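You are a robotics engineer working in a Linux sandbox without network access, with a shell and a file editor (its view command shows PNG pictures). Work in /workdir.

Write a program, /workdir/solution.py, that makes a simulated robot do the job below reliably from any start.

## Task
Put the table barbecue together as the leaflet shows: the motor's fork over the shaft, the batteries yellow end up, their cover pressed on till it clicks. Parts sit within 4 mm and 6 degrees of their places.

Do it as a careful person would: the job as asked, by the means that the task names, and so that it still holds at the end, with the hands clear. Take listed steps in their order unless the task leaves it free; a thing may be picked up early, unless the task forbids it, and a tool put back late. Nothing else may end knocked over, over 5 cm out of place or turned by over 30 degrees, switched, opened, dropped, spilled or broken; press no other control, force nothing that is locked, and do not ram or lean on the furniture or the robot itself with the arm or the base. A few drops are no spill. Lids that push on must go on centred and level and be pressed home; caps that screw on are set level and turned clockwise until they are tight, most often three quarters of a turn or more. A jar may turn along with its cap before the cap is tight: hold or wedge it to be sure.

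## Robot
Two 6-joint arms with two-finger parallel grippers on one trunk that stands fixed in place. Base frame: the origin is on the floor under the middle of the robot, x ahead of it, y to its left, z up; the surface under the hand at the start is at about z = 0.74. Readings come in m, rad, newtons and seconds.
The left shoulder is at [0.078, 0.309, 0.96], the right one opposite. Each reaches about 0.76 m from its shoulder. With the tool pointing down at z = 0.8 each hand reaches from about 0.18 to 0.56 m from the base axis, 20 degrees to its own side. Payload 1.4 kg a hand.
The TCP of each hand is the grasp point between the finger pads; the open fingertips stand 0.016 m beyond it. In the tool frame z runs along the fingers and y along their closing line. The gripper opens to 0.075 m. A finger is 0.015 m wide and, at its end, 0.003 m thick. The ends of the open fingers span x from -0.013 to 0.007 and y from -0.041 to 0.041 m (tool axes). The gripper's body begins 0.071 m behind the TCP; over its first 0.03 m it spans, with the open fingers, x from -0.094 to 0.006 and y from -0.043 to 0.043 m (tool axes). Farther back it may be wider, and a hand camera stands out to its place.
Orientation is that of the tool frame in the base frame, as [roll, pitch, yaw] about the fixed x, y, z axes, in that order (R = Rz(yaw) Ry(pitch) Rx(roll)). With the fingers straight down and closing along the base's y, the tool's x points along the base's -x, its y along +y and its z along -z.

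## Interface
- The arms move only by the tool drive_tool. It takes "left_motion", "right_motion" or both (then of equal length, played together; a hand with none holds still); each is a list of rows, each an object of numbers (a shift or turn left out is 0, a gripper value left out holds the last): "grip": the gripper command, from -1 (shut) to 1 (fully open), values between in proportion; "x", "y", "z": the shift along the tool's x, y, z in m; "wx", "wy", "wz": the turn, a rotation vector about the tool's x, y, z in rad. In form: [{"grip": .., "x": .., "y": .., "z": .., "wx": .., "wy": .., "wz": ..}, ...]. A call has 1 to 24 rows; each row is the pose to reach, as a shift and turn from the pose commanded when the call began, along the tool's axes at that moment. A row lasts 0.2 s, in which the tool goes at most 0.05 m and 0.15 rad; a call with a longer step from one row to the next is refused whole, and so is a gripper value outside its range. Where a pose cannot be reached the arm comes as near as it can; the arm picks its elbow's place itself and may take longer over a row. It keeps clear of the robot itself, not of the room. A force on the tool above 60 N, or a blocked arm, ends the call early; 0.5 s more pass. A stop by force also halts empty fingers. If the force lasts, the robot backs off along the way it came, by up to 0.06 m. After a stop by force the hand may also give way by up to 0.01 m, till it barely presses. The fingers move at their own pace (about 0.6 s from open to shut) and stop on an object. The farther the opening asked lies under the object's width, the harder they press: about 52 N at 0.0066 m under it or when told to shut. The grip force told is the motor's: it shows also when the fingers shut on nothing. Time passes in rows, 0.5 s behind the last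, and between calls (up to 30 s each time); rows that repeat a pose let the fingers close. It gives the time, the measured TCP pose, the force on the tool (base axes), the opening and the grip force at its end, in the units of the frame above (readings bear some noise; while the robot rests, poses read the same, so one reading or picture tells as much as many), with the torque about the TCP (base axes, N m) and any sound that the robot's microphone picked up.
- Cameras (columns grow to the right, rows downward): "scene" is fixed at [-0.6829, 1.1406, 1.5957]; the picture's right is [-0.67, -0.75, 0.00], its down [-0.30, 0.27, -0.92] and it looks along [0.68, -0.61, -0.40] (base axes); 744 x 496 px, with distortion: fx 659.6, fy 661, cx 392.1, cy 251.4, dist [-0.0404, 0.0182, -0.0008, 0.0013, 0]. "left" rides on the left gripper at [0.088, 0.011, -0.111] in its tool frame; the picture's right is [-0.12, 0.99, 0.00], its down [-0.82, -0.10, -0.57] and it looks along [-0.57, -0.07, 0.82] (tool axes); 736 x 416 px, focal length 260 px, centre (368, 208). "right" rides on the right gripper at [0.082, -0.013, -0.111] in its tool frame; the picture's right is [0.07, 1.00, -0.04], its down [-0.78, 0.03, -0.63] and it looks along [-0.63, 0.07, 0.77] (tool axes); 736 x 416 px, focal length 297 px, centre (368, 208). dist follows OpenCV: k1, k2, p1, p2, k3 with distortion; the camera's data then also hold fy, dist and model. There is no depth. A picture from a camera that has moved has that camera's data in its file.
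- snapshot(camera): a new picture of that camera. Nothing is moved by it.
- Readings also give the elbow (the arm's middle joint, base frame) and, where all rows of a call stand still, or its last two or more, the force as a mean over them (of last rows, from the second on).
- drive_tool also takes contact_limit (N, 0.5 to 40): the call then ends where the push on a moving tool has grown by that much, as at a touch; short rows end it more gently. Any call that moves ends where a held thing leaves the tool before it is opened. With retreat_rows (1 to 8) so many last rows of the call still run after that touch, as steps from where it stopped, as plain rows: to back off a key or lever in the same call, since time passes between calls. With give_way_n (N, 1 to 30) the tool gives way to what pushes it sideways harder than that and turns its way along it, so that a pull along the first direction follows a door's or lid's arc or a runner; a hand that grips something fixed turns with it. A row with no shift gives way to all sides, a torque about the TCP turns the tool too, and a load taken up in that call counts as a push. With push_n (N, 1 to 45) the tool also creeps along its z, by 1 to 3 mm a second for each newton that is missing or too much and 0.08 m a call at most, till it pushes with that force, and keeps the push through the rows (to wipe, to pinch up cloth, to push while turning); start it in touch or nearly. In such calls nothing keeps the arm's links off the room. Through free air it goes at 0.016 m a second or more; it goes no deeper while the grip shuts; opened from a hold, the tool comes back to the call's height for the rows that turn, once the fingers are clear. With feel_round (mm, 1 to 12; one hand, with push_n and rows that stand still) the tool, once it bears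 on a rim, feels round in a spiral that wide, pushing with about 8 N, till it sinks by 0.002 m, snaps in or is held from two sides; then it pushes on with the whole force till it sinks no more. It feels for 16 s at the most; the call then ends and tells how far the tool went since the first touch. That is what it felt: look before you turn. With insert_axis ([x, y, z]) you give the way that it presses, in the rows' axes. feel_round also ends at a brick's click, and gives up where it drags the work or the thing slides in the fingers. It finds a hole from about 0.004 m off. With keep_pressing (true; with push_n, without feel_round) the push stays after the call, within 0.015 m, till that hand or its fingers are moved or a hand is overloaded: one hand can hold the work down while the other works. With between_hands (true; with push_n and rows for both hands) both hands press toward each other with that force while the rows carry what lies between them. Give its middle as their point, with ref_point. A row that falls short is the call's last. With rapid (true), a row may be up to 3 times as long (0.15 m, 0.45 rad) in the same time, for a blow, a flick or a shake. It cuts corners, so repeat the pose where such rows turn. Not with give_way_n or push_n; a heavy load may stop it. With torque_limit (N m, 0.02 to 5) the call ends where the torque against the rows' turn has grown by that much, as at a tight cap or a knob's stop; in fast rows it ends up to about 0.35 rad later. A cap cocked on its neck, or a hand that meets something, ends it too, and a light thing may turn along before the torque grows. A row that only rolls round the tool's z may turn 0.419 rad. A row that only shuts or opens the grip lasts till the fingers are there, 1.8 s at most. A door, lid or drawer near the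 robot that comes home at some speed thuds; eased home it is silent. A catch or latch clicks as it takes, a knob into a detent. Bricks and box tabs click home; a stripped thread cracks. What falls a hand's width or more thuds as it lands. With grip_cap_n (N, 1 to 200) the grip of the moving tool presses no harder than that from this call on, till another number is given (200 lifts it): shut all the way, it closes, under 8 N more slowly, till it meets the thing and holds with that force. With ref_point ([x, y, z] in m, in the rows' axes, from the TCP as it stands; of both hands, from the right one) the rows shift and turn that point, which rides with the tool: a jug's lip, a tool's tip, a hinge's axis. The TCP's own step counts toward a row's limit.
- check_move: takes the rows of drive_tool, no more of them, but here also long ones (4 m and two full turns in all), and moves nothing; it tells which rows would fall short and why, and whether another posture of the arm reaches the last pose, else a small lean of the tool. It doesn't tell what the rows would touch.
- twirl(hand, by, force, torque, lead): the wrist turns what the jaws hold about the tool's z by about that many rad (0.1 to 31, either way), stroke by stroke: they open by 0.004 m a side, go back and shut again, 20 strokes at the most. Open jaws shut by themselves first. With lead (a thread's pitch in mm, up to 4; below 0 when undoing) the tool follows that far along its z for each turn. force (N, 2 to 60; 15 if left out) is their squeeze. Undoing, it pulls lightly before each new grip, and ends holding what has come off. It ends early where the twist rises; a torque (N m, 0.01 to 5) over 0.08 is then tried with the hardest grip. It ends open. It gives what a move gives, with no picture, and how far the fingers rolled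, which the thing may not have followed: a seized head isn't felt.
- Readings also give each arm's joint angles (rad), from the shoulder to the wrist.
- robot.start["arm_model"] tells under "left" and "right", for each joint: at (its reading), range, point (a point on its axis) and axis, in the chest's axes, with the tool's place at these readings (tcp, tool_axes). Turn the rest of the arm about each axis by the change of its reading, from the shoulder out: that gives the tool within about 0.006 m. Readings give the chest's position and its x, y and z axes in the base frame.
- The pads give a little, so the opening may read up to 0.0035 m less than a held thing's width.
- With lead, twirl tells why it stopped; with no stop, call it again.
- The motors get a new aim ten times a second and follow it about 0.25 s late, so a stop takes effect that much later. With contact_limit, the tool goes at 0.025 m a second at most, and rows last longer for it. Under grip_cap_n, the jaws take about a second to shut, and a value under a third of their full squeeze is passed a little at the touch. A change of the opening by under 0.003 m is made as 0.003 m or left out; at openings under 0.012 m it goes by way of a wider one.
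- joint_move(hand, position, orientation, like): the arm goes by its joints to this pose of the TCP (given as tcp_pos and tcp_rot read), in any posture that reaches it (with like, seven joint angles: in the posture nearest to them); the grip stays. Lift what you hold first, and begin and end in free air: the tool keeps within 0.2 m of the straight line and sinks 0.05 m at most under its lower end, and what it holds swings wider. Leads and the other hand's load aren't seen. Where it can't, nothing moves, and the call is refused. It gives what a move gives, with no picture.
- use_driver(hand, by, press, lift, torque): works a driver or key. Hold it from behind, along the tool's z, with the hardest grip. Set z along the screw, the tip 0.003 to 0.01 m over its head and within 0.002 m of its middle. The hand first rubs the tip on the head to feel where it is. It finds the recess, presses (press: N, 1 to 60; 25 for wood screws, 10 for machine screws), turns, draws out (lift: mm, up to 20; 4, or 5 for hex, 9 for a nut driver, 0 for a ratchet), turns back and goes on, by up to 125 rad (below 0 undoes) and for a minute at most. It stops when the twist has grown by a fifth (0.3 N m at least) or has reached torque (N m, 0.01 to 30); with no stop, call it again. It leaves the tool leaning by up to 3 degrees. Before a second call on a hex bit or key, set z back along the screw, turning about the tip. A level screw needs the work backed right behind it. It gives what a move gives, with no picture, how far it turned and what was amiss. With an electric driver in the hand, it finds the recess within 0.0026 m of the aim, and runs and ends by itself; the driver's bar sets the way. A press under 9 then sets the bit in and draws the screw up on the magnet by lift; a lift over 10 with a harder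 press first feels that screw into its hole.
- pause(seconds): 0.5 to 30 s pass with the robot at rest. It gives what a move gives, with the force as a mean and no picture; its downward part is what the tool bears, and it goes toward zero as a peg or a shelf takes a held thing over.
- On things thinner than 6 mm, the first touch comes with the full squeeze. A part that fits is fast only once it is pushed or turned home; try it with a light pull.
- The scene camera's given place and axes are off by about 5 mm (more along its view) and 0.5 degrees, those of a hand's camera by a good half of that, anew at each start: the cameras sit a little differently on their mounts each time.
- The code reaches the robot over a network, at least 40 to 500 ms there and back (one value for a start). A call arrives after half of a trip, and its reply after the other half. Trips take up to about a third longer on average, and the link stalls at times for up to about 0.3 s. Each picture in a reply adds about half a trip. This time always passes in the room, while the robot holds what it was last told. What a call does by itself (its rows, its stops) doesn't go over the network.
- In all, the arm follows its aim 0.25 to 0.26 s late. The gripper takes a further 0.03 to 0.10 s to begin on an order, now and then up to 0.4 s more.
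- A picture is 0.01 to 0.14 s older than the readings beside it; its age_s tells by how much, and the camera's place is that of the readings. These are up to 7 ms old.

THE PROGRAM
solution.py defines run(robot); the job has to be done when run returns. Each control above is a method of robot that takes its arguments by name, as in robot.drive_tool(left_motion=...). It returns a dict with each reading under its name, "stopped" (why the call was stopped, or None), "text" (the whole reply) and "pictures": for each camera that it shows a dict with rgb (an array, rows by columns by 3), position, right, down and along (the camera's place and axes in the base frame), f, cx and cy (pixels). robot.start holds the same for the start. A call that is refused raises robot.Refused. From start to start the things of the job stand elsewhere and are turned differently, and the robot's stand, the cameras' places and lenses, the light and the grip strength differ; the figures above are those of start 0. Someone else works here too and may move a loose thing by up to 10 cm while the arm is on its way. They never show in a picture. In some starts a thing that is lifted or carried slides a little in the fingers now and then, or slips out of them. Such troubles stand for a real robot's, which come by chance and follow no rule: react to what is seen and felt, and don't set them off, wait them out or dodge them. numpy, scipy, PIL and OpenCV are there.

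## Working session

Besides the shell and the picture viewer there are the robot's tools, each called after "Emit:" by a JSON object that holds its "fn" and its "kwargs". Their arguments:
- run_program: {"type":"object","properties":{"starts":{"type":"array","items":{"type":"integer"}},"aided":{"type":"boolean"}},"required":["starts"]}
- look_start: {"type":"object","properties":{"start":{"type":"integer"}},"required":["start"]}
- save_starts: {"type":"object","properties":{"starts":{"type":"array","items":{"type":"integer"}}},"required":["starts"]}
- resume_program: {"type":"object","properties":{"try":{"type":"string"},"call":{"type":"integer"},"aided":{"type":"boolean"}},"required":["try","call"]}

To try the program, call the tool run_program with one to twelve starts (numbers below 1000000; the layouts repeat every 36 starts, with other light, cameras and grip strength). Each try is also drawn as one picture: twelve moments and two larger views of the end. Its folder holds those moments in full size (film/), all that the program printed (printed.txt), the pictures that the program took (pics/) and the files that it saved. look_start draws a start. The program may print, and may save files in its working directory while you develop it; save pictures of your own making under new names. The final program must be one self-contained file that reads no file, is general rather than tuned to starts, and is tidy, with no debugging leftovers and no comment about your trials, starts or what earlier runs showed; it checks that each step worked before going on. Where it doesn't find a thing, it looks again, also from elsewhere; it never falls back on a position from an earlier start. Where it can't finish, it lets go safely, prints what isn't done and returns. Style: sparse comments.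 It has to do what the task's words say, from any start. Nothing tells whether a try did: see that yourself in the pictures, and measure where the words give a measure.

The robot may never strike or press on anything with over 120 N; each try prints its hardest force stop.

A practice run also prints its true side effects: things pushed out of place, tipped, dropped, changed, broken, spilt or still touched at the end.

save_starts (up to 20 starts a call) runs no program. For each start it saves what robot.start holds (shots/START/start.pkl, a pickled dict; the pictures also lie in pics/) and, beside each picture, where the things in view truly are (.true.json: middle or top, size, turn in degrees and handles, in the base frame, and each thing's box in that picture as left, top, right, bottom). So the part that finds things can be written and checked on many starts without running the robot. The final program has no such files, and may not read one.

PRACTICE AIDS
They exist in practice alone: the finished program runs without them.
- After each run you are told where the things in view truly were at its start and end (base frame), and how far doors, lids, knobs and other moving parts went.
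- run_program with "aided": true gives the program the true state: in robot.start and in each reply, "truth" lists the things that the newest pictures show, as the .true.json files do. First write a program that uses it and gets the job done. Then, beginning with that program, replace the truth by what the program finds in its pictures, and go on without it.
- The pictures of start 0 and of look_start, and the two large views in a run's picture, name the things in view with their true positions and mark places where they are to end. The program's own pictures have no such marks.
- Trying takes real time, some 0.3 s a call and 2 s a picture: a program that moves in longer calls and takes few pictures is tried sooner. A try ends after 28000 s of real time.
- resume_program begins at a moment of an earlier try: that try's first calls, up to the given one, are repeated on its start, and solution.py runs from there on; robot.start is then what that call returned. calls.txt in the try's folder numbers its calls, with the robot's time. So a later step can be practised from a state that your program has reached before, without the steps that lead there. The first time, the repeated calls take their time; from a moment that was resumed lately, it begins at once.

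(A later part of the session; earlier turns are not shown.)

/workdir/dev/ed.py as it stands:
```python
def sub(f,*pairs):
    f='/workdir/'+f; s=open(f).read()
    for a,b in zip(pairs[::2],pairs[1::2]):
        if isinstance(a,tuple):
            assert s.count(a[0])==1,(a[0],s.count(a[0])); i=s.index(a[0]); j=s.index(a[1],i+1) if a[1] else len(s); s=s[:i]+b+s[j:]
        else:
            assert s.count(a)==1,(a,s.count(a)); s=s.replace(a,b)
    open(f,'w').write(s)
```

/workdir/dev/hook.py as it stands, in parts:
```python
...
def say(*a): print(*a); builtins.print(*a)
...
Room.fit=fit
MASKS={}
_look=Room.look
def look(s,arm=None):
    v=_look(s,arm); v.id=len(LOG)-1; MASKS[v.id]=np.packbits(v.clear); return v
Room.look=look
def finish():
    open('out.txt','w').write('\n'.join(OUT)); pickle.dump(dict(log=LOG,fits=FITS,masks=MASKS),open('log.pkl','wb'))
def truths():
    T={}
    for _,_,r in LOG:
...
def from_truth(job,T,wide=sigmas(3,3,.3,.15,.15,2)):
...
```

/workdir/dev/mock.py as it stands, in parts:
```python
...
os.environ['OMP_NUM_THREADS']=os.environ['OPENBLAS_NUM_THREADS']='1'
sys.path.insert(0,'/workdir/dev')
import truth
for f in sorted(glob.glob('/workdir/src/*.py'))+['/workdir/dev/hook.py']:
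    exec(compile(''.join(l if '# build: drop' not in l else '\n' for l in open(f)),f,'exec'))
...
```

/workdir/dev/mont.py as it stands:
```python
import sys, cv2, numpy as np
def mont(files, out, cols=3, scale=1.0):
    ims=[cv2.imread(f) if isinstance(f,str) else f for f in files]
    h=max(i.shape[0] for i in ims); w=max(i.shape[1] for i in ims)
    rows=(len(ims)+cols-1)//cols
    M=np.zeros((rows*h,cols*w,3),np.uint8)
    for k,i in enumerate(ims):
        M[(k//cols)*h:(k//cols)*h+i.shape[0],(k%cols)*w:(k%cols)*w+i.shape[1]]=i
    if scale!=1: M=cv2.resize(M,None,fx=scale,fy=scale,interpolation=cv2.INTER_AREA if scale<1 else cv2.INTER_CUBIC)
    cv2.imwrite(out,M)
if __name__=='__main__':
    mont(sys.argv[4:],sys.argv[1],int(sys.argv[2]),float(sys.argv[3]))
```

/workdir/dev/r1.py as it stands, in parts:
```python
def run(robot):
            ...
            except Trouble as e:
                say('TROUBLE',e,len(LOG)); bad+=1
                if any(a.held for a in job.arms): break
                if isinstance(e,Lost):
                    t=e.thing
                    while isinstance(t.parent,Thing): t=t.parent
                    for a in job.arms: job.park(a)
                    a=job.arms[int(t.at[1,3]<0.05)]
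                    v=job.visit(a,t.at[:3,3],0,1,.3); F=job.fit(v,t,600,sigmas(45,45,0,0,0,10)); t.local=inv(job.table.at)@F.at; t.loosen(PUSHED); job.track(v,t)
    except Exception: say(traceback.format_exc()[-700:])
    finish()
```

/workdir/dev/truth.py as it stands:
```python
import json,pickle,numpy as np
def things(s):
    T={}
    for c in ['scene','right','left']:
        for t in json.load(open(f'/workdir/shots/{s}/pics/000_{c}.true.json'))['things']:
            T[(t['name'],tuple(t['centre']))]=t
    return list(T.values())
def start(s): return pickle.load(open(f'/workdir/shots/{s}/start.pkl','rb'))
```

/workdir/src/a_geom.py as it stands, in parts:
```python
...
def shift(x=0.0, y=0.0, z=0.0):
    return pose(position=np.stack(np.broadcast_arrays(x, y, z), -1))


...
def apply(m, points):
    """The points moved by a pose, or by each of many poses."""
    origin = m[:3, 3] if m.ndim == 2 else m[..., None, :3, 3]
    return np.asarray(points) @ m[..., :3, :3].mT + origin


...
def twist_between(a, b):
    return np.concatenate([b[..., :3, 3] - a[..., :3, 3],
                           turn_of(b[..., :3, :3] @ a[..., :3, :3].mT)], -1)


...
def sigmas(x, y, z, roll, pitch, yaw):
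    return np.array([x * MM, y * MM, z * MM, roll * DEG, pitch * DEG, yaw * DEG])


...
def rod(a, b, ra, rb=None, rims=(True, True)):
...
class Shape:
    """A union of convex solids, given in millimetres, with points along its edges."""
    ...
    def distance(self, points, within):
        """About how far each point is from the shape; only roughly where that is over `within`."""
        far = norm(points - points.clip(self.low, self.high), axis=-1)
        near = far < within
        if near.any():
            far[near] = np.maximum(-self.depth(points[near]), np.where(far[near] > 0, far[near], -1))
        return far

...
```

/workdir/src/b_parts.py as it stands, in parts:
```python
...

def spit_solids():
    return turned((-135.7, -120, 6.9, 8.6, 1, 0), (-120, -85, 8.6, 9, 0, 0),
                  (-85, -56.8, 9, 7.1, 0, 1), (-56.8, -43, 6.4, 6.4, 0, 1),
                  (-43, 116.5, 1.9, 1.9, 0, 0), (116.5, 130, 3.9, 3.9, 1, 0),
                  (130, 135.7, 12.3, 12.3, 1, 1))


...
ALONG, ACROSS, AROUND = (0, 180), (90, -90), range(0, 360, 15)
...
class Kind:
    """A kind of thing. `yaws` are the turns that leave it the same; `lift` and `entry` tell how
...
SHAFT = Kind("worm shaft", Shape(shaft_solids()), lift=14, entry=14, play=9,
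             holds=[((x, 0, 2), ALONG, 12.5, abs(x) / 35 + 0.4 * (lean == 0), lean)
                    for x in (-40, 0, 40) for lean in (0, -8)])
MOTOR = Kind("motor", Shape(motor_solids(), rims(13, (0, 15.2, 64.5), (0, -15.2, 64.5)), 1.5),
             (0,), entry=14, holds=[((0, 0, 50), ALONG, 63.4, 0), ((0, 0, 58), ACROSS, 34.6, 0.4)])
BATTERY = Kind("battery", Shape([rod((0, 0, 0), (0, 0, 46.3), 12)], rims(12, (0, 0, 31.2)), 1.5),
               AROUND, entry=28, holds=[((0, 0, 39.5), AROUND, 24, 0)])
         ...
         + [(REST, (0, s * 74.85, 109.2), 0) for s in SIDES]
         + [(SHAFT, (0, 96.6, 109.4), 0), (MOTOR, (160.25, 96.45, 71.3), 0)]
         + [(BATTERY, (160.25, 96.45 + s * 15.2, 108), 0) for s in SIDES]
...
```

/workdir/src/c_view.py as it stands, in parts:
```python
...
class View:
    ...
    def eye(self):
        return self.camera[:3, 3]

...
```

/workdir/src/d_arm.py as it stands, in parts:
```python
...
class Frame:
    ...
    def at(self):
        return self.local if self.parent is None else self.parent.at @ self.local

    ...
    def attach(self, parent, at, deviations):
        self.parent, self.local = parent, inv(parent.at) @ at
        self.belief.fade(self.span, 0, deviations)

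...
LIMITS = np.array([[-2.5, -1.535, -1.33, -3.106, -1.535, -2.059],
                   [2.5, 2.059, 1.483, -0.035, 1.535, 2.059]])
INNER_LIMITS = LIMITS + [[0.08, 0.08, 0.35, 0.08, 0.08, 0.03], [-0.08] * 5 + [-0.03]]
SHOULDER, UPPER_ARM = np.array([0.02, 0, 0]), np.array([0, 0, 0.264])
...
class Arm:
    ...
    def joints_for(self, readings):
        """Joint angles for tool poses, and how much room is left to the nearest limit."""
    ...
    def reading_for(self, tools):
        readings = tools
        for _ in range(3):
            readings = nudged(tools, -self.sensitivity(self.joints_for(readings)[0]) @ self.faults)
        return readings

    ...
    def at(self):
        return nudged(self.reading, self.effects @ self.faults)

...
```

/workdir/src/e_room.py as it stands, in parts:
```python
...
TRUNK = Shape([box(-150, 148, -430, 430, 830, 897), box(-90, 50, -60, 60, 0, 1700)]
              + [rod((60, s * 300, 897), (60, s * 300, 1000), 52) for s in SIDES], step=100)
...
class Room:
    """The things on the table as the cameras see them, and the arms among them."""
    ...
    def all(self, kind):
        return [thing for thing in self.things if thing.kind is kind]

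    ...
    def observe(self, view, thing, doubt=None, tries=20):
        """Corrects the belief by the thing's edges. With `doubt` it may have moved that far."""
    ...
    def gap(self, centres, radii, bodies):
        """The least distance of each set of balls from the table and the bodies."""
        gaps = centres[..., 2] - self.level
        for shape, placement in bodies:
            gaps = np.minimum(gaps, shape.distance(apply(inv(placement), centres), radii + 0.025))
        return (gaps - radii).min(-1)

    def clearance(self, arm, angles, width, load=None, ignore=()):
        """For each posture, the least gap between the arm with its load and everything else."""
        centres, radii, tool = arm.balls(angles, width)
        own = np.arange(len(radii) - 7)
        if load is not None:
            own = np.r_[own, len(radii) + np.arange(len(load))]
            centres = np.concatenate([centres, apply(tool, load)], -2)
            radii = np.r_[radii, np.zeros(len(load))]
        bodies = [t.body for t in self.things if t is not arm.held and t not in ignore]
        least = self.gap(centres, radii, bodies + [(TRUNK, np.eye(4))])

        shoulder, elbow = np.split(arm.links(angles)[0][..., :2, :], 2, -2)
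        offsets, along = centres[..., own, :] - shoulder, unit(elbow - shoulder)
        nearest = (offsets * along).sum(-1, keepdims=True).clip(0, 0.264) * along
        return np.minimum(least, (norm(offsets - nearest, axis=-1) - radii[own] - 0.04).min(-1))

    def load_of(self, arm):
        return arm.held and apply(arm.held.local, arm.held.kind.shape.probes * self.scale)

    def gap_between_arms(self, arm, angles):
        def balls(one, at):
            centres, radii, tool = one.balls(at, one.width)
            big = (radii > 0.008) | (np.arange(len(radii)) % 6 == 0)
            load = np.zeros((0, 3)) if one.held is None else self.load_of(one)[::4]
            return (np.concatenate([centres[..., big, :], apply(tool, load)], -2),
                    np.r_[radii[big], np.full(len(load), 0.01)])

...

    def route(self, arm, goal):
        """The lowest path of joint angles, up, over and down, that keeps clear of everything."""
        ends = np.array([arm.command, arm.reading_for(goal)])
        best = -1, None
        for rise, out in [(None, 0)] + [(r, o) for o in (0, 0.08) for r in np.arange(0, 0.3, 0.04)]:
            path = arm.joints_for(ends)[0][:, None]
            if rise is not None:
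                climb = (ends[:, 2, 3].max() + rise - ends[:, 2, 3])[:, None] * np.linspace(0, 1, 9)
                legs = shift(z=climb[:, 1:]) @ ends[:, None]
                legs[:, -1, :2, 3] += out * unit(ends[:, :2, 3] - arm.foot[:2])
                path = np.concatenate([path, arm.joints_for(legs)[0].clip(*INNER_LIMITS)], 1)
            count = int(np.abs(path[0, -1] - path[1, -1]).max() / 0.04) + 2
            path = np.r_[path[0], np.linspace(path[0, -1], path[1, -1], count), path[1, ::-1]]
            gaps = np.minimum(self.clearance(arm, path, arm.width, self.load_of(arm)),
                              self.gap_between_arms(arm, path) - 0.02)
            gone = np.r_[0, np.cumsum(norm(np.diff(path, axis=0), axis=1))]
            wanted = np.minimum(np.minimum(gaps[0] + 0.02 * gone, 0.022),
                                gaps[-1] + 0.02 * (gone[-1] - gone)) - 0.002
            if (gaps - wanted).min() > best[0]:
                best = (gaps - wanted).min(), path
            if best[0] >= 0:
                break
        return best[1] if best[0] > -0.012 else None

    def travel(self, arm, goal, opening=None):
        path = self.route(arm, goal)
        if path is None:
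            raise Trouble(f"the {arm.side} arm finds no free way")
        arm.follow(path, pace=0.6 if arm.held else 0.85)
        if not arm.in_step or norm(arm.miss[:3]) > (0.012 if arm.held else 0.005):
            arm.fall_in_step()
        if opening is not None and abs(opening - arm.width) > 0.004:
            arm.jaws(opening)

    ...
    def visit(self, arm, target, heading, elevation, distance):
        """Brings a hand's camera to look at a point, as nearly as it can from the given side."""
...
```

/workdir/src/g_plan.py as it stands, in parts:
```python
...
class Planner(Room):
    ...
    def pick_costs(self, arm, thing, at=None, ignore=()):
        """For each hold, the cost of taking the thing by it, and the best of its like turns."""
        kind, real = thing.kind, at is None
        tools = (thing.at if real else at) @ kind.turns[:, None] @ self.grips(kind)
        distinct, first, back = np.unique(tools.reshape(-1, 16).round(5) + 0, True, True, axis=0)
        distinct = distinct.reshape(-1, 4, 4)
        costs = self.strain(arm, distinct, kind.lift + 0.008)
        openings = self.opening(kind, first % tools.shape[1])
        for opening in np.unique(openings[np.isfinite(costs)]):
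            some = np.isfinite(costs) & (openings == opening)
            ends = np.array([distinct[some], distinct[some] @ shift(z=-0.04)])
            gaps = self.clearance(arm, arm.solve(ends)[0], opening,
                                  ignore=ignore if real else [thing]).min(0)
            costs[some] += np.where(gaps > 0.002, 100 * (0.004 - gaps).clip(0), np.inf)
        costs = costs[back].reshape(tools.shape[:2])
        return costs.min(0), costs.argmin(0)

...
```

```bash
cd /workdir && cat > /tmp/e.py <<'EOF'
import sys; sys.path.insert(0,'/workdir/dev')
from ed import sub
sub('src/e_room.py','''        own = np.arange(len(radii) - 7)
''','''        own = np.arange(len(radii) - 7)
        least = (TRUNK.distance(centres, radii + 0.05) - radii)[..., own[:-2]].min(-1) - 0.022
''','''        least = self.gap(centres, radii, bodies + [(TRUNK, np.eye(4))])''','''        least = np.minimum(least, self.gap(centres, radii, bodies + [(TRUNK, np.eye(4))]))''',
'''        return best[1] if best[0] > -0.012 else None''','''        if best[0] < -0.003: self.tight(arm, *best)  # dev
        return best[1] if best[0] > -0.012 else None''')
sub('dev/hook.py','MASKS={}\n','''MASKS={}
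def tight(s,arm,g,path):
    G=s.clearance(arm,path,arm.width,s.load_of(arm)); G0=s.clearance(arm,path,arm.width); A=s.gap_between_arms(arm,path)-.02; k=np.minimum(G,A).argmin()
    c,r,tool=arm.balls(path[k],arm.width)
    if arm.held: l=apply(tool,s.load_of(arm)); c=np.r_[c,l]; r=np.r_[r,0*l[:,0]]
    w=min([(s.gap(c,r,[t.body]),t.kind.name) for t in s.things if t is not arm.held]+[(s.gap(c,r,[(TRUNK,np.eye(4))]),'trunk')])
    say(f'  TIGHT {g*1000:.0f} at {k}/{len(path)} all {G[k]*1000:.0f} noload {G0[k]*1000:.0f} arms {A[k]*1000:.0f} {w[1]} {w[0]*1000:.0f}',path[0],path[-1])
Room.tight=tight
''')
EOF
python /tmp/e.py; V=1 python dev/mock.py 16,24,26,30,12,34 | grep -v 'lowered\|  end\| cost'
```

```text
 take grate right 6 [ 0.  0. 46.] 40
  TIGHT -17 at 23/47 all 3 noload 39 arms 398 trough 3 [ 0.69  0.46  0.5  -1.47  0.5   0.72] [ 0.48  0.84 -0.6  -0.88 -0.3  -0.38]
16 1s grR40 FAIL the right arm finds no free way
 take grate left 2 [ 0.  0. 46.] 0
  TIGHT -21 at 16/30 all -1 noload 7 arms 368 trough -1 [-0.87  0.25  0.72 -0.97  0.   -0.56] [-0.55  0.62 -0.34 -0.29  0.   -0.89]
24 1s grL0 FAIL the left arm finds no free way
 take grate right 2 [ 0.  0. 46.] 0
  TIGHT -4 at 0/68 all 2 noload 2 arms 253 battery 18 [ 1.12  0.53  0.25 -0.78  0.    0.42] [ 0.32  0.53 -0.2  -0.33 -0.   -1.53]
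 drag right 32 9 9 [ 0.43 -0.13] -69 [ 0.37 -0.02] -141
 take spit rest right 33 [ 0.  0. 19.] 10
 take spit rest right 33 [ 0.  0. 19.] 10
 take worm shaft right 73 [0. 0. 2.] 10
 take motor right 22 [ 0.  0. 58.] 0
 take battery right 42 [ 0.   0.  39.5] 0
 take battery right 65 [ 0.   0.  39.5] 30
26 12s grR0 [trR0 0.37,-0.02,-141] reR10 reR10 shR13 moR0 baR0 baR30 FAIL no hand can bring the battery cover to its seat
 take grate right 5 [ 0.  0. 46.] 30
  TIGHT -15 at 4/43 all 5 noload 11 arms 285 trunk 5 [ 0.99  0.28  0.77 -1.54  0.2   0.36] [ 0.65  0.69 -0.36 -0.8  -0.24 -0.43]
30 1s grR30 FAIL the right arm finds no free way
 take grate right 6 [ 0.  0. 46.] 40
 drag right 275 20 20 [ 0.61 -0.15] 19 [ 0.41 -0.02] -170
 take spit rest right 33 [ 0.  0. 19.] 10
  TIGHT -20 at 1/56 all 0 noload 0 arms 476 trough 0 [ 0.4   1.05 -0.95 -0.28  0.51  1.31] [ 0.08  0.08  0.67 -0.93 -0.02 -0.13]
12 8s grR40 REACH-0.00 [trR30 0.41,-0.02,-170] reR10 FAIL the right arm finds no free way
 take grate right 5 [ 0.  0. 46.] 30
  TIGHT -8 at 16/49 all 12 noload 49 arms 367 trough 12 [ 0.7   0.28  0.74 -1.39  0.37  0.73] [ 0.4   0.82 -0.6  -0.72 -0.17 -0.3 ]
 drag right 273 21 22 [ 0.57 -0.1 ] 3 [0.37 0.  ] -177
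 take spit rest right 32 [ 0.  0. 19.] 0
  TIGHT -17 at 1/42 all 3 noload 3 arms 433 trough 3 [ 0.54  1.07 -1.03 -0.15  0.14  0.92] [ 0.05  0.8  -0.34 -0.45 -0.    0.02]
34 9s grR30 [trR10 0.38,-0.01,174] reR0 FAIL the right arm finds no free way
```

```bash
cd /workdir && cat > /tmp/e.py <<'EOF'
import sys; sys.path.insert(0,'/workdir/dev')
from ed import sub
sub('src/e_room.py',('    def route(self, arm, goal):','    def travel('),'''    def detours(self, arm, goal):
        """Paths of joint angles to a pose: the straight one, then up, over and down, ever wider."""
        ends = np.array([arm.command, arm.reading_for(goal)])
        legs = arm.joints_for(shift(z=np.arange(0, 0.4, 0.0125)) @ ends[:, None])[0]
        legs[:, 1:] = legs[:, 1:].clip(*INNER_LIMITS)
        level = np.rint((ends[:, 2, 3].max() - ends[:, 2, 3]) / 0.0125).astype(int)
        shapes = [((0, 0), 0)] + [(level + rise, 0) for rise in range(0, 16, 3)]
        chance = np.random.default_rng(0)
        for width in np.linspace(0.1, 0.6, 150):
            bulge = width * (chance.normal(size=6) - [0, 0.5, 0.8, 0, 0, 0])
            shapes.append((chance.integers(0, level + 10), bulge))
        for (up, down), bulge in shapes:
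            first, last = legs[0, :up + 1], legs[1, :down + 1][::-1]
            count = int((np.abs(first[-1] - last[0]) + 3 * np.abs(bulge)).max() / 0.04) + 2
            share = np.linspace(0, 1, count)[1:-1, None]
            over = first[-1] + share * (last[0] - first[-1]) + np.sin(np.pi * share) * bulge
            yield np.r_[first, over.clip(*INNER_LIMITS), last]

    def route(self, arm, goal):
        """The first path that keeps clear of everything, or else the one that does so best."""
        best = -1, None
        for path in self.detours(arm, goal):
            gaps = np.minimum(self.clearance(arm, path, arm.width, self.load_of(arm)),
                              self.gap_between_arms(arm, path) - 0.02)
            gone = np.r_[0, np.cumsum(norm(np.diff(path, axis=0), axis=1))]
            wanted = np.minimum(np.minimum(gaps[0] + 0.02 * gone, 0.02),
                                gaps[-1] + 0.02 * (gone[-1] - gone)) - 0.002
            share = ((gaps + 0.003) / (wanted.clip(0) + 0.003))[gaps < wanted].min(initial=1)
            if share > best[0]:
                best = share, path
            if share > 0.85:
                break
        if best[0] < 0.8: self.tight(arm, *best)  # dev
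        return best[1] if best[0] > 0.45 else None

''')
sub('src/d_arm.py','INNER_LIMITS = LIMITS + [[0.08, 0.08, 0.35, 0.08, 0.08, 0.03], [-0.08] * 5 + [-0.03]]','INNER_LIMITS = LIMITS + [[0.05, 0.05, 0.2, 0.05, 0.05, 0.03], [-0.03] * 6]')
sub('src/g_plan.py','ends = np.array([distinct[some], distinct[some] @ shift(z=-0.04)])','''there = distinct[some]
            ends = np.array([there, there @ shift(z=-0.04), shift(z=kind.lift + 0.01) @ there])''')
sub('src/b_parts.py',('BATTERY = Kind(','COVER ='),'''BATTERY = Kind("battery", Shape(battery_solids(), step=1.5), AROUND, entry=28,
               holds=[((0, 0, 39), AROUND, 24, 0)])
''','def spit_solids():','''def battery_solids():
    return [rod((0, 0, 0), (0, 0, 31.2), 11.7, rims=(1, 0)),
            rod((0, 0, 31.2), (0, 0, 43.6), 12.1, rims=(1, 0)),
            rod((0, 0, 43.6), (0, 0, 44.6), 12.1, 10.9, rims=(0, 1)),
            rod((0, 0, 44.6), (0, 0, 46.3), 3.1, rims=(0, 0))]


def spit_solids():''','(SHAFT, (0, 96.6, 109.4), 0), (MOTOR, (160.25, 96.45, 71.3), 0)','(SHAFT, (0, 96.6, 110.6), 0), (MOTOR, (160.25, 96.45, 72.1), 0)')
sub('dev/hook.py','TIGHT {g*1000:.0f}','TIGHT {g:.2f}')
sub('dev/r1.py',('                    v=job.visit(a','    except Exception'),'''                    v=job.visit(a,t.at[:3,3],0,1,.3); job.look(); j2=Room(tap); from_truth(j2,truths())
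                    c=[x for x in j2.all(t.kind) if all(norm(x.at[:3,3]-o.at[:3,3])>.025 for o in job.all(t.kind) if o is not t)]
                    c=min(c,key=lambda x:norm(x.at[:3,3]-t.at[:3,3])); say('  moved',twist_between(t.at,c.at)/sigmas(1,1,1,1,1,1))
                    t.attach(job.table,c.at,sigmas(6,6,.3,.15,.15,3)); job.observe(v,t,tries=200)
''','bad<3','bad<4')
EOF
python /tmp/e.py; python dev/build.py hook r1; (python dev/mock.py 16,24,30,12,34,35,18 > /tmp/mock.txt 2>&1 &)
```

```text
1769 lines
```

Emit:
{"fn": "run_program", "kwargs": {"starts": [11,19,25,33], "aided": true}}

```text
start 11: the program ran to its end; ended at 93 s after 60 calls; force stops 0; side effects: none; picture: runs/014_start11/film.png
truly, at the start (base frame, m): barbecue trough middle [0.562, -0.117, 0.815], turned -92.0 degrees; charcoal grate middle [0.36, -0.063, 0.761], turned -100.0 degrees; notched spit rest middle [0.416, -0.341, 0.77], turned 15.0 degrees; notched spit rest middle [0.406, -0.303, 0.77], turned 15.0 degrees; brass worm shaft middle [0.378, -0.429, 0.755], turned 178.0 degrees; red spit motor middle [0.373, -0.231, 0.766], turned -113.0 degrees; blue battery middle [0.571, -0.56, 0.757], turned -9.0 degrees; blue battery middle [0.704, -0.233, 0.757], turned 79.0 degrees; cogged spit middle [0.493, 0.359, 0.757], turned -98.0 degrees; cogged spit middle [0.486, 0.313, 0.757], turned -98.0 degrees; cogged spit middle [0.48, 0.266, 0.757], turned -98.0 degrees; cogged spit middle [0.473, 0.221, 0.757], turned -98.0 degrees; cogged spit middle [0.467, 0.175, 0.757], turned -98.0 degrees; cogged spit middle [0.46, 0.129, 0.757], turned -98.0 degrees; red cog guard middle [0.375, -0.573, 0.745], turned -5.0 degrees; battery cover middle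 [0.614, -0.378, 0.747], turned -99.0 degrees
truly, at the end (base frame, m): barbecue trough middle [0.562, -0.117, 0.815], turned -92.0 degrees; charcoal grate middle [0.361, -0.062, 0.761], turned -100.0 degrees; notched spit rest middle [0.416, -0.341, 0.77], turned 15.0 degrees; notched spit rest middle [0.406, -0.303, 0.77], turned 15.0 degrees; brass worm shaft middle [0.378, -0.429, 0.755], turned 178.0 degrees; red spit motor middle [0.373, -0.231, 0.766], turned -113.0 degrees; blue battery middle [0.571, -0.56, 0.757], turned -9.0 degrees; blue battery middle [0.704, -0.233, 0.757], turned 79.0 degrees; cogged spit middle [0.493, 0.359, 0.757], turned -98.0 degrees; cogged spit middle [0.486, 0.313, 0.757], turned -98.0 degrees; cogged spit middle [0.48, 0.266, 0.757], turned -98.0 degrees; cogged spit middle [0.473, 0.221, 0.757], turned -98.0 degrees; cogged spit middle [0.467, 0.175, 0.757], turned -98.0 degrees; cogged spit middle [0.46, 0.129, 0.757], turned -98.0 degrees; red cog guard middle [0.375, -0.573, 0.745], turned -5.0 degrees; battery cover middle [0.614, -0.378, 0.747], turned -99.0 degrees
step 0 23 36
 cost 1.2 1.2
 take grate right 25 [ 0.  0. 46.] 30
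TROUBLE the grate was not gripped well 34
step 0 34 55
 cost 1.2 1.2
 take grate right 25 [ 0.  0. 46.] 30
TROUBLE the grate was not gripped well 43
step 0 43 67
 cost 1.2 1.2
 take grate right 25 [ 0.  0. 46.] 30
TROUBLE the grate was not gripped well 52
step 0 52 79
 cost 1.2 1.2
 take grate right 25 [ 0.  0. 46.] 30
TROUBLE the grate was not gripped well 61

start 19: the program ran to its end; ended at 226 s after 150 calls; force stops 0; side effects: none; picture: runs/014_start19/film.png
truly, at the start (base frame, m): barbecue trough middle [0.522, -0.062, 0.817], turned -102.0 degrees; charcoal grate middle [0.312, 0.049, 0.765], turned -93.0 degrees; notched spit rest middle [0.393, -0.308, 0.773], turned -9.0 degrees; notched spit rest middle [0.4, -0.264, 0.773], turned -9.0 degrees; brass worm shaft middle [0.357, -0.378, 0.759], turned -180.0 degrees; red spit motor middle [0.244, -0.142, 0.769], turned 59.0 degrees; blue battery middle [0.547, -0.275, 0.761], turned -146.0 degrees; blue battery middle [0.327, -0.153, 0.761], turned -97.0 degrees; cogged spit middle [0.487, 0.441, 0.76], turned -91.0 degrees; cogged spit middle [0.487, 0.396, 0.76], turned -91.0 degrees; cogged spit middle [0.486, 0.351, 0.76], turned -91.0 degrees; cogged spit middle [0.486, 0.306, 0.76], turned -91.0 degrees; cogged spit middle [0.486, 0.261, 0.76], turned -91.0 degrees; cogged spit middle [0.485, 0.216, 0.76], turned -91.0 degrees; red cog guard middle [0.337, -0.496, 0.75], turned 3.0 degrees; battery cover middle [0.702, -0.373, 0.751], turned -108.0 degrees
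truly, at the end (base frame, m): barbecue trough middle [0.343, 0.009, 0.817], turned 169.0 degrees; charcoal grate middle [0.374, 0.024, 0.811], turned 168.0 degrees; notched spit rest middle [0.385, 0.097, 0.85], turned -11.0 degrees; notched spit rest middle [0.356, -0.046, 0.85], turned -12.0 degrees; brass worm shaft middle [0.356, -0.066, 0.846], turned 168.0 degrees; red spit motor middle [0.244, -0.142, 0.769], turned 59.0 degrees; blue battery middle [0.547, -0.275, 0.761], turned -146.0 degrees; blue battery middle [0.327, -0.153, 0.761], turned -97.0 degrees; cogged spit middle [0.487, 0.441, 0.76], turned -91.0 degrees; cogged spit middle [0.487, 0.396, 0.76], turned -91.0 degrees; cogged spit middle [0.486, 0.351, 0.76], turned -91.0 degrees; cogged spit middle [0.486, 0.306, 0.76], turned -91.0 degrees; cogged spit middle [0.486, 0.261, 0.76], turned -91.0 degrees; cogged spit middle [0.485, 0.216, 0.76], turned -91.0 degrees; red cog guard middle [0.337, -0.496, 0.75], turned 3.0 degrees; battery cover middle [0.702, -0.373, 0.751], turned -108.0 degrees
step 0 23 35
 cost 1.0 1.0
 take grate right 15 [ 0.  0. 46.] 30
  lowered [-0.9  1.5  0.9  0.  -0.1 -0.1]
  end [-0.9  1.9  0.5  0.   0.3 -0.2]
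step 1 56 91
 drag right 114 12 12 [ 0.51 -0.03] -102 [0.36 0.02] 168
step 1 72 147
 cost 0.0 0.0
 take spit rest right 32 [ 0.  0. 19.] 0
  lowered [ 0.2  0.1  1.1  0.1  0.1 -0.1]
  end [ 0.6 -0.7  1.6 -1.4  0.1 -0.1]
step 2 97 205
 cost 1.0 0.0
 take spit rest right 36 [ 0.  0. 19.] 40
  lowered [-0.2 -0.3  0.8 -0.4  0.5 -0.3]
  end [-0.6 -0.7  1.  -0.2  0.4 -0. ]
step 3 122 254
 cost 0.0 0.0
 take worm shaft right 72 [0. 0. 2.] 0
  lowered [-2.  -0.6  0.8 -0.3  0.4 -0.1]
TROUBLE the worm shaft is not where it should be 146
  moved [ 0.55  0.03 -4.01 -0.15 -0.1   0.47]
step 3 151 305
 cost inf 0.0
TROUBLE no hand can bring the worm shaft to its seat 151
step 3 151 305
 cost inf 0.0
TROUBLE no hand can bring the worm shaft to its seat 151
step 3 151 306
 cost inf 0.0
TROUBLE no hand can bring the worm shaft to its seat 151

start 25: the program ran to its end; ended at 403 s after 307 calls; force stops 0; side effects: foukou cell0 is still touched; picture: runs/014_start25/film.png
truly, at the start (base frame, m): barbecue trough middle [0.466, -0.009, 0.818], turned -101.0 degrees; charcoal grate middle [0.269, 0.076, 0.763], turned -96.0 degrees; notched spit rest middle [0.308, -0.24, 0.772], turned 6.0 degrees; notched spit rest middle [0.304, -0.2, 0.772], turned 6.0 degrees; brass worm shaft middle [0.294, -0.35, 0.756], turned 167.0 degrees; red spit motor middle [0.252, -0.098, 0.768], turned -10.0 degrees; blue battery middle [0.68, -0.177, 0.759], turned 62.0 degrees; blue battery middle [0.626, -0.096, 0.759], turned -147.0 degrees; cogged spit middle [0.385, 0.517, 0.758], turned -86.0 degrees; cogged spit middle [0.389, 0.469, 0.758], turned -86.0 degrees; cogged spit middle [0.392, 0.421, 0.758], turned -86.0 degrees; cogged spit middle [0.396, 0.374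, 0.758], turned -86.0 degrees; cogged spit middle [0.4, 0.326, 0.758], turned -86.0 degrees; cogged spit middle [0.403, 0.279, 0.758], turned -86.0 degrees; red cog guard middle [0.633, -0.481, 0.747], turned 11.0 degrees; battery cover middle [0.607, -0.231, 0.749], turned -104.0 degrees
truly, at the end (base frame, m): barbecue trough middle [0.354, 0.025, 0.818], turned -145.0 degrees; charcoal grate middle [0.363, 0.059, 0.812], turned -144.0 degrees; notched spit rest middle [0.316, 0.122, 0.853], turned 35.0 degrees; notched spit rest middle [0.406, -0.004, 0.853], turned 35.0 degrees; brass worm shaft middle [0.42, -0.021, 0.849], turned -145.0 degrees; red spit motor middle [0.289, -0.114, 0.842], turned -145.0 degrees; blue battery middle [0.298, -0.127, 0.914], turned 125.0 degrees; blue battery middle [0.626, -0.096, 0.759], turned -147.0 degrees; cogged spit middle [0.385, 0.517, 0.758], turned -86.0 degrees; cogged spit middle [0.389, 0.469, 0.758], turned -86.0 degrees; cogged spit middle [0.392, 0.421, 0.758], turned -86.0 degrees; cogged spit middle [0.396, 0.374, 0.758], turned -86.0 degrees; cogged spit middle [0.4, 0.326, 0.758], turned -86.0 degrees; cogged spit middle [0.403, 0.279, 0.758], turned -86.0 degrees; red cog guard middle [0.633, -0.481, 0.747], turned 11.0 degrees; battery cover middle [0.607, -0.231, 0.749], turned -104.0 degrees
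step 0 23 32
 cost 0.6 0.6
 take grate left 5 [ 0.  0. 46.] 30
  lowered [ 0.7 -0.1  0.5  0.  -0.2 -0.1]
  end [ 0.7 -0.   0.4 -0.2 -0.3 -0.3]
step 1 55 85
 take motor left 32 [ 0.  0. 58.] 0
  to [0.25 0.18] 120
step 1 75 123
 drag left 82 7 7 [0.45 0.02] -101 [0.36 0.06] -146
step 1 90 164
 cost 0.4 0.2
 take spit rest right 33 [ 0.  0. 19.] 10
  lowered [-1.   0.2 -0.1 -0.1  0.3 -0.1]
  end [-0.7 -0.   0.2  0.2  0.7 -0.1]
step 2 119 224
 cost 0.5 0.0
 take spit rest right 34 [ 0.  0. 19.] 20
  lowered [-0.3 -0.1  1.4 -0.1  0.5 -0.1]
  end [-0.1 -0.5  1.3 -0.5  0.3 -0. ]
step 3 145 278
 cost 0.1 0.1
 take worm shaft right 73 [0. 0. 2.] 10
  lowered [ 0.7 -0.4 -0.3  0.1 -0.1  0.1]
  end [ 0.6 -0.1 -0.7  0.1 -0.3 -0.3]
step 4 170 322
 cost inf 0.0
 take motor left 14 [ 0.  0. 50.] 20
  to [0.52 0.18] -150
step 4 191 362
 cost 0.7 0.0
 take motor left 24 [ 0.  0. 58.] 20
  lowered [-0.4  1.3  0.2  0.1  0.2  0. ]
  end [-0.3  1.   0.6  0.5  0.2  0.1]
step 5 216 402
 cost 1.4 0.0
 take battery right 137 [ 0.  0. 39.] 47
  lowered [-11.5   1.1  31.9   0.3   2.8   0.1]
  lowered [-11.4  -0.2  31.7  -0.1   3.2   0.1]
  lowered [-8.5  0.1 32.   0.1  2.4  0.2]
  lowered [-11.6  -0.   32.    0.2   2.4  -0. ]
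  lowered [-10.5   2.1  31.8  -0.    3.1   0.2]
  lowered [-12.4  -2.1  32.4   0.2   2.7  -0. ]
  lowered [-9.   1.8 31.8  0.2  2.9  0.2]
  lowered [-11.7  -1.3  32.3   0.1   1.9  -0.1]
  lowered [-9.2 -1.6 32.3 -0.   2.4  0.3]
  lowered [-11.3   1.9  32.1   0.2   2.4  -0. ]
TROUBLE the battery does not go into its seat 308

start 33: the program ran to its end; ended at 124 s after 79 calls; force stops 0; side effects: none; picture: runs/014_start33/film.png
truly, at the start (base frame, m): barbecue trough middle [0.52, -0.14, 0.827], turned -94.0 degrees; charcoal grate middle [0.321, -0.047, 0.775], turned -102.0 degrees; notched spit rest middle [0.34, -0.39, 0.783], turned -4.0 degrees; notched spit rest middle [0.342, -0.352, 0.783], turned -4.0 degrees; brass worm shaft middle [0.332, -0.471, 0.769], turned -13.0 degrees; red spit motor middle [0.302, -0.226, 0.78], turned -147.0 degrees; blue battery middle [0.549, -0.423, 0.771], turned -12.0 degrees; blue battery middle [0.66, -0.105, 0.771], turned -85.0 degrees; cogged spit middle [0.391, 0.347, 0.771], turned -77.0 degrees; cogged spit middle [0.401, 0.304, 0.771], turned -77.0 degrees; cogged spit middle [0.411, 0.26, 0.771], turned -77.0 degrees; cogged spit middle [0.421, 0.216, 0.771], turned -77.0 degrees; cogged spit middle [0.431, 0.172, 0.771], turned -77.0 degrees; cogged spit middle [0.441, 0.128, 0.771], turned -77.0 degrees; red cog guard middle [0.664, -0.538, 0.76], turned 9.0 degrees; battery cover middle [0.705, -0.296, 0.762], turned 76.0 degrees
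truly, at the end (base frame, m): barbecue trough middle [0.4, -0.091, 0.827], turned -120.0 degrees; charcoal grate middle [0.395, -0.057, 0.822], turned -120.0 degrees; notched spit rest middle [0.34, -0.389, 0.783], turned -4.0 degrees; notched spit rest middle [0.344, -0.353, 0.783], turned -4.0 degrees; brass worm shaft middle [0.332, -0.471, 0.769], turned -13.0 degrees; red spit motor middle [0.302, -0.226, 0.78], turned -147.0 degrees; blue battery middle [0.549, -0.423, 0.771], turned -12.0 degrees; blue battery middle [0.66, -0.105, 0.771], turned -85.0 degrees; cogged spit middle [0.391, 0.347, 0.771], turned -77.0 degrees; cogged spit middle [0.401, 0.304, 0.771], turned -77.0 degrees; cogged spit middle [0.411, 0.26, 0.771], turned -77.0 degrees; cogged spit middle [0.421, 0.216, 0.771], turned -77.0 degrees; cogged spit middle [0.431, 0.172, 0.771], turned -77.0 degrees; cogged spit middle [0.441, 0.128, 0.771], turned -77.0 degrees; red cog guard middle [0.664, -0.538, 0.76], turned 9.0 degrees; battery cover middle [0.705, -0.296, 0.762], turned 76.0 degrees
step 0 23 35
 cost 0.6 0.6
 take grate right 15 [ 0.  0. 46.] 30
  lowered [-2.   1.1  0.4 -0.1  0.3  0.2]
  end [-1.5  0.3  0.7 -0.1  0.3 -0.2]
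step 1 56 99
 drag right 92 7 7 [ 0.5  -0.11] -94 [ 0.39 -0.06] -121
step 1 70 136
 cost 0.1 0.1
 take spit rest right 33 [ 0.  0. 19.] 10
TROUBLE the spit rest is not where it should be 80
```

```bash
cd /workdir && cat /tmp/mock.txt | sed 's/\(spL[0-9]* \)\{5\}/5x/'; grep -h 'width' runs/014_start11/out.txt; grep -B6 -m1 TROUBLE runs/014_start19/out.txt; tail -n 12 runs/014_start33/out.txt; echo; sed -n '/^step 5/,/lowered/p' runs/014_start25/out.txt | cut -c1-130
```

```text
16 15s grR40 [trR30 0.41,-0.03,-108] [trL0 0.40,-0.01,-126] reR20 reR10 shR21 moR0 baR40 baR0 coR30 5xspL10 guR20
24 21s grL0 REACH-2.09 REACH-2.28 [trL10 0.36,0.10,178] reR10 reL0 shR8 moR15 baR0 (baL54) baR0 FAIL no hand can bring the battery cover to its seat
30 20s grR30 REACH-2.70 [trL20 0.36,-0.03,-117] reR10 reR0 shR13 (moR20) moR0 baR0 baR0 coR47 5xspL0 guR47
12 12s grR40 REACH-0.00 [trR30 0.41,-0.02,-170] reR10 reR20 shR8 moR0 baR0 baR30 coR0 5xspL30 guR0
34 14s grR30 [trR10 0.38,-0.01,174] reR0 reR20 shR8 (moR0) moR0 baR40 baR30 FAIL no hand can bring the battery cover to its seat
35 35s grR60 (baL20) [trR47 0.65,-0.10,-84] [trR40 0.65,-0.05,-138] [trL47 0.69,-0.01,-174] [trL60 0.42,0.03,-156] reR20 reR30 shR13 moR0 baR0 baR0 coR40 5xspL20 guR20
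18 18s grL40 (moL0) [trL10 0.49,0.15,-133] [trL0 0.48,0.06,-160] FAIL no hand can bring the spit rest to its seat
  width 0.0423 miss [0. 0. 0. 0. 0. 0.]
  width 0.0422 miss [0. 0. 0. 0. 0. 0.]
  width 0.0422 miss [0. 0. 0. 0. 0. 0.]
  width 0.0423 miss [0. 0. 0. 0. 0. 0.]
     fit 191 pic 140 worm shaft 0.42/424 d [ 0.1  0.2 -0.4 -0.3 -1.6 -0.4] scale 0.9748
  lowered [-2.  -0.6  0.8 -0.3  0.4 -0.1]
     fit 192 pic 145 trough 0.52/2035 d [ 0.1 -0.   0.  -0.  -0.   0. ] scale 0.9748
     fit 193 pic 145 trough 0.52/2024 d [ 0.1 -0.  -0.  -0.  -0.   0. ] scale 0.9748
     fit 194 pic 145 worm shaft 0.37/594 d [-0.2  0.3 -1.2 -0.  -0.2 -0.1] scale 0.9748
     fit 195 pic 145 worm shaft 0.37/599 d [ 0.3  0.5 -4.4 -0.3 -1.4 -0.4] scale 0.9748
TROUBLE the worm shaft is not where it should be 146
     fit 120 pic 71 spit rest 0.62/971 d [ 0.3 -2.1  0.2  1.8 -0.1  0. ] scale 0.9736
     fit 121 pic 71 spit rest 0.63/976 d [-0.2 -2.2  1.1  1.8  0.3  0. ] scale 0.9736
     fit 122 pic 74 rack of the rests 0.75/663 d [-0.  -0.4  0.2 -0.1  0.   0. ] scale 0.9736
     fit 123 pic 74 rack of the rests 0.75/663 d [-0.  -0.4  0.2 -0.1  0.  -0. ] scale 0.9736
     fit 124 pic 74 spit rest 0.58/1003 d [-0.2  0.3  0.4  1.2 -0.   0.1] scale 0.9736
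     fit 125 pic 74 spit rest 0.66/1039 d [-0.6  0.7  0.9  2.4  0.2  0. ] scale 0.9736
  width 0.0031 miss [0. 0. 0. 0. 0. 0.]
  offset [-0.99  0.05 -0.45  0.09  0.16  0.3 ]
     fit 126 pic 77 spit rest 0.66/633 d [-0.5  0.1 -0.2 -0.2  0.5 -0.6] scale 0.9735
     fit 127 pic 77 spit rest 0.66/635 d [-0.9  0.2 -0.8 -0.2  1.2 -0.5] scale 0.9735
   !! 79 drive_tool {'stopped in row 5 (right hand)': 'the held thing left the tool; the commanded pose is now the measured one'}
TROUBLE the spit rest is not where it should be 80
step 5 216 402
 cost 1.4 0.0
 take battery right 137 [ 0.  0. 39.] 47
     fit 238 pic 218 battery 0.69/264 d [-2.5  0.   0.8 -0.   0.2  0. ] scale 1.0316
     fit 239 pic 218 battery 0.81/269 d [-5.1  0.5  2.1 -0.  -0.3  0.1] scale 1.0316
     fit 240 pic 221 battery 0.81/291 d [ 0.2 -0.6 -0.2  0.1 -0.  -0.1] scale 1.0314
     fit 241 pic 221 battery 0.81/291 d [ 0.3 -0.7 -0.2  0.  -0.  -0.1] scale 1.0314
  width 0.0244 miss [0. 0. 0. 0. 0. 0.]
  offset [ 3.54 -0.9  -0.03  0.2   0.82 -0.18]
     fit 242 pic 224 battery 0.87/264 d [ 1.2 -0.7  0.1 -0.2 -0.7 -0. ] scale 1.0314
     fit 243 pic 224 battery 0.88/264 d [ 1.5 -0.8  0.1 -0.3 -1.1 -0. ] scale 1.0314
     fit 244 pic 228 trough 0.58/1440 d [ 0.6  0.2  0.8  0.1 -0.3 -0. ] scale 1.0314
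     fit 245 pic 228 trough 0.58/1432 d [ 0.5  0.3  0.8  0.2 -0.2 -0. ] scale 1.0314
     fit 246 pic 228 motor 0.79/725 d [-0.2  0.3 -0.6  0.9 -0.   0.1] scale 1.0314
     fit 247 pic 228 motor 0.80/724 d [-0.1  0.7 -0.7  1.1 -0.1  0.3] scale 1.0314
     fit 248 pic 228 battery 0.69/266 d [ 0.1  0.2  0.   0.2 -0.4  0. ] scale 1.0315
     fit 249 pic 228 battery 0.70/266 d [ 0.3  0.3  0.   0.4 -0.6  0. ] scale 1.0315
  over [0. 0.] [ 1.32  0.71 37.13  0.05 -0.36 -0.21] miss [-0.47 -1.12 -1.72 -0.25  0.27 -0.2 ] [0.5 1.5 0.8]
     fit 250 pic 230 trough 0.61/1566 d [ 1.2 -0.6  0.3  0.1 -0.1 -0.2] scale 1.0315
     fit 251 pic 230 trough 0.62/1562 d [ 1.3 -0.6  0.3  0.1 -0.1 -0.2] scale 1.0315
     fit 252 pic 230 motor 0.73/658 d [ 0.5 -0.3 -0.1  0.4 -0.   0.2] scale 1.0315
     fit 253 pic 230 motor 0.73/662 d [ 0.9  0.  -0.1  0.6 -0.3  0.3] scale 1.0315
     fit 254 pic 230 battery 0.77/266 d [-0.   0.1  0.   0.2 -0.1  0. ] scale 1.0315
     fit 255 pic 230 battery 0.77/266 d [-0.   0.2  0.1  0.4 -0.2  0. ] scale 1.0315
  over [0. 0.] [ 0.27  1.   34.09 -0.04 -0.24 -0.31] miss [ 0.5  -0.87  0.22 -0.11  0.22 -0.3 ] [-1.4  0.7  0.7]
  over [0. 0.] [-2.71  0.42 32.22  0.24  0.67  0.19] miss [ 1.91  1.07  1.31  0.2  -0.68  0.19] [ 1.6 -0.3  0.7]
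  down 24 [ 7.93  4.86  7.6   1.34 -2.3   0.23] [-1.4 -0.8  6.4]
     fit 256 pic 234 trough 0.61/1357 d [-1.5 -0.7 -1.5 -0.2  0.   0.1] scale 1.0315
     fit 257 pic 234 trough 0.60/1360 d [-1.7 -0.8 -1.4 -0.2  0.1  0.1] scale 1.0315
     fit 258 pic 234 motor 0.70/724 d [ 0.3  0.2 -0.3 -0.3  0.3  0.1] scale 1.0315
     fit 259 pic 234 motor 0.71/719 d [ 0.3  0.6 -0.6 -0.3  0.5  0.3] scale 1.0315
     fit 260 pic 234 battery 0.78/263 d [ 0.  -0.1 -0.1 -0.1  0.1 -0. ] scale 1.0315
     fit 261 pic 234 battery 0.78/264 d [-0.  -0.1 -0.1 -0.2  0.2 -0. ] scale 1.0315
  lowered [-11.5   1.1  31.9   0.3   2.8   0.1]
```

```bash
cd /workdir && grep 'fit.*grate' runs/014_start11/out.txt | tail -n 2; python dev/sf.py 014_start25 3 0 p228 p234 f242 @014_start19 f194 p145 @014_start11 p56 @014_start33 p77 f124 f126; ls runs/014_start25/film
```

```text
     fit 104 pic 56 grate 0.59/8047 d [ 0.7 -1.  -0.1 -0.  -0.  -0.2] scale 1.0015
     fit 105 pic 56 grate 0.59/8046 d [ 0.7 -1.  -0.1 -0.  -0.  -0.2] scale 1.0015
00_0s.png
01_27s.png
02_41s.png
03_66s.png
04_96s.png
05_116s.png
06_146s.png
07_176s.png
08_225s.png
09_280s.png
10_333s.png
11_403s.png
```

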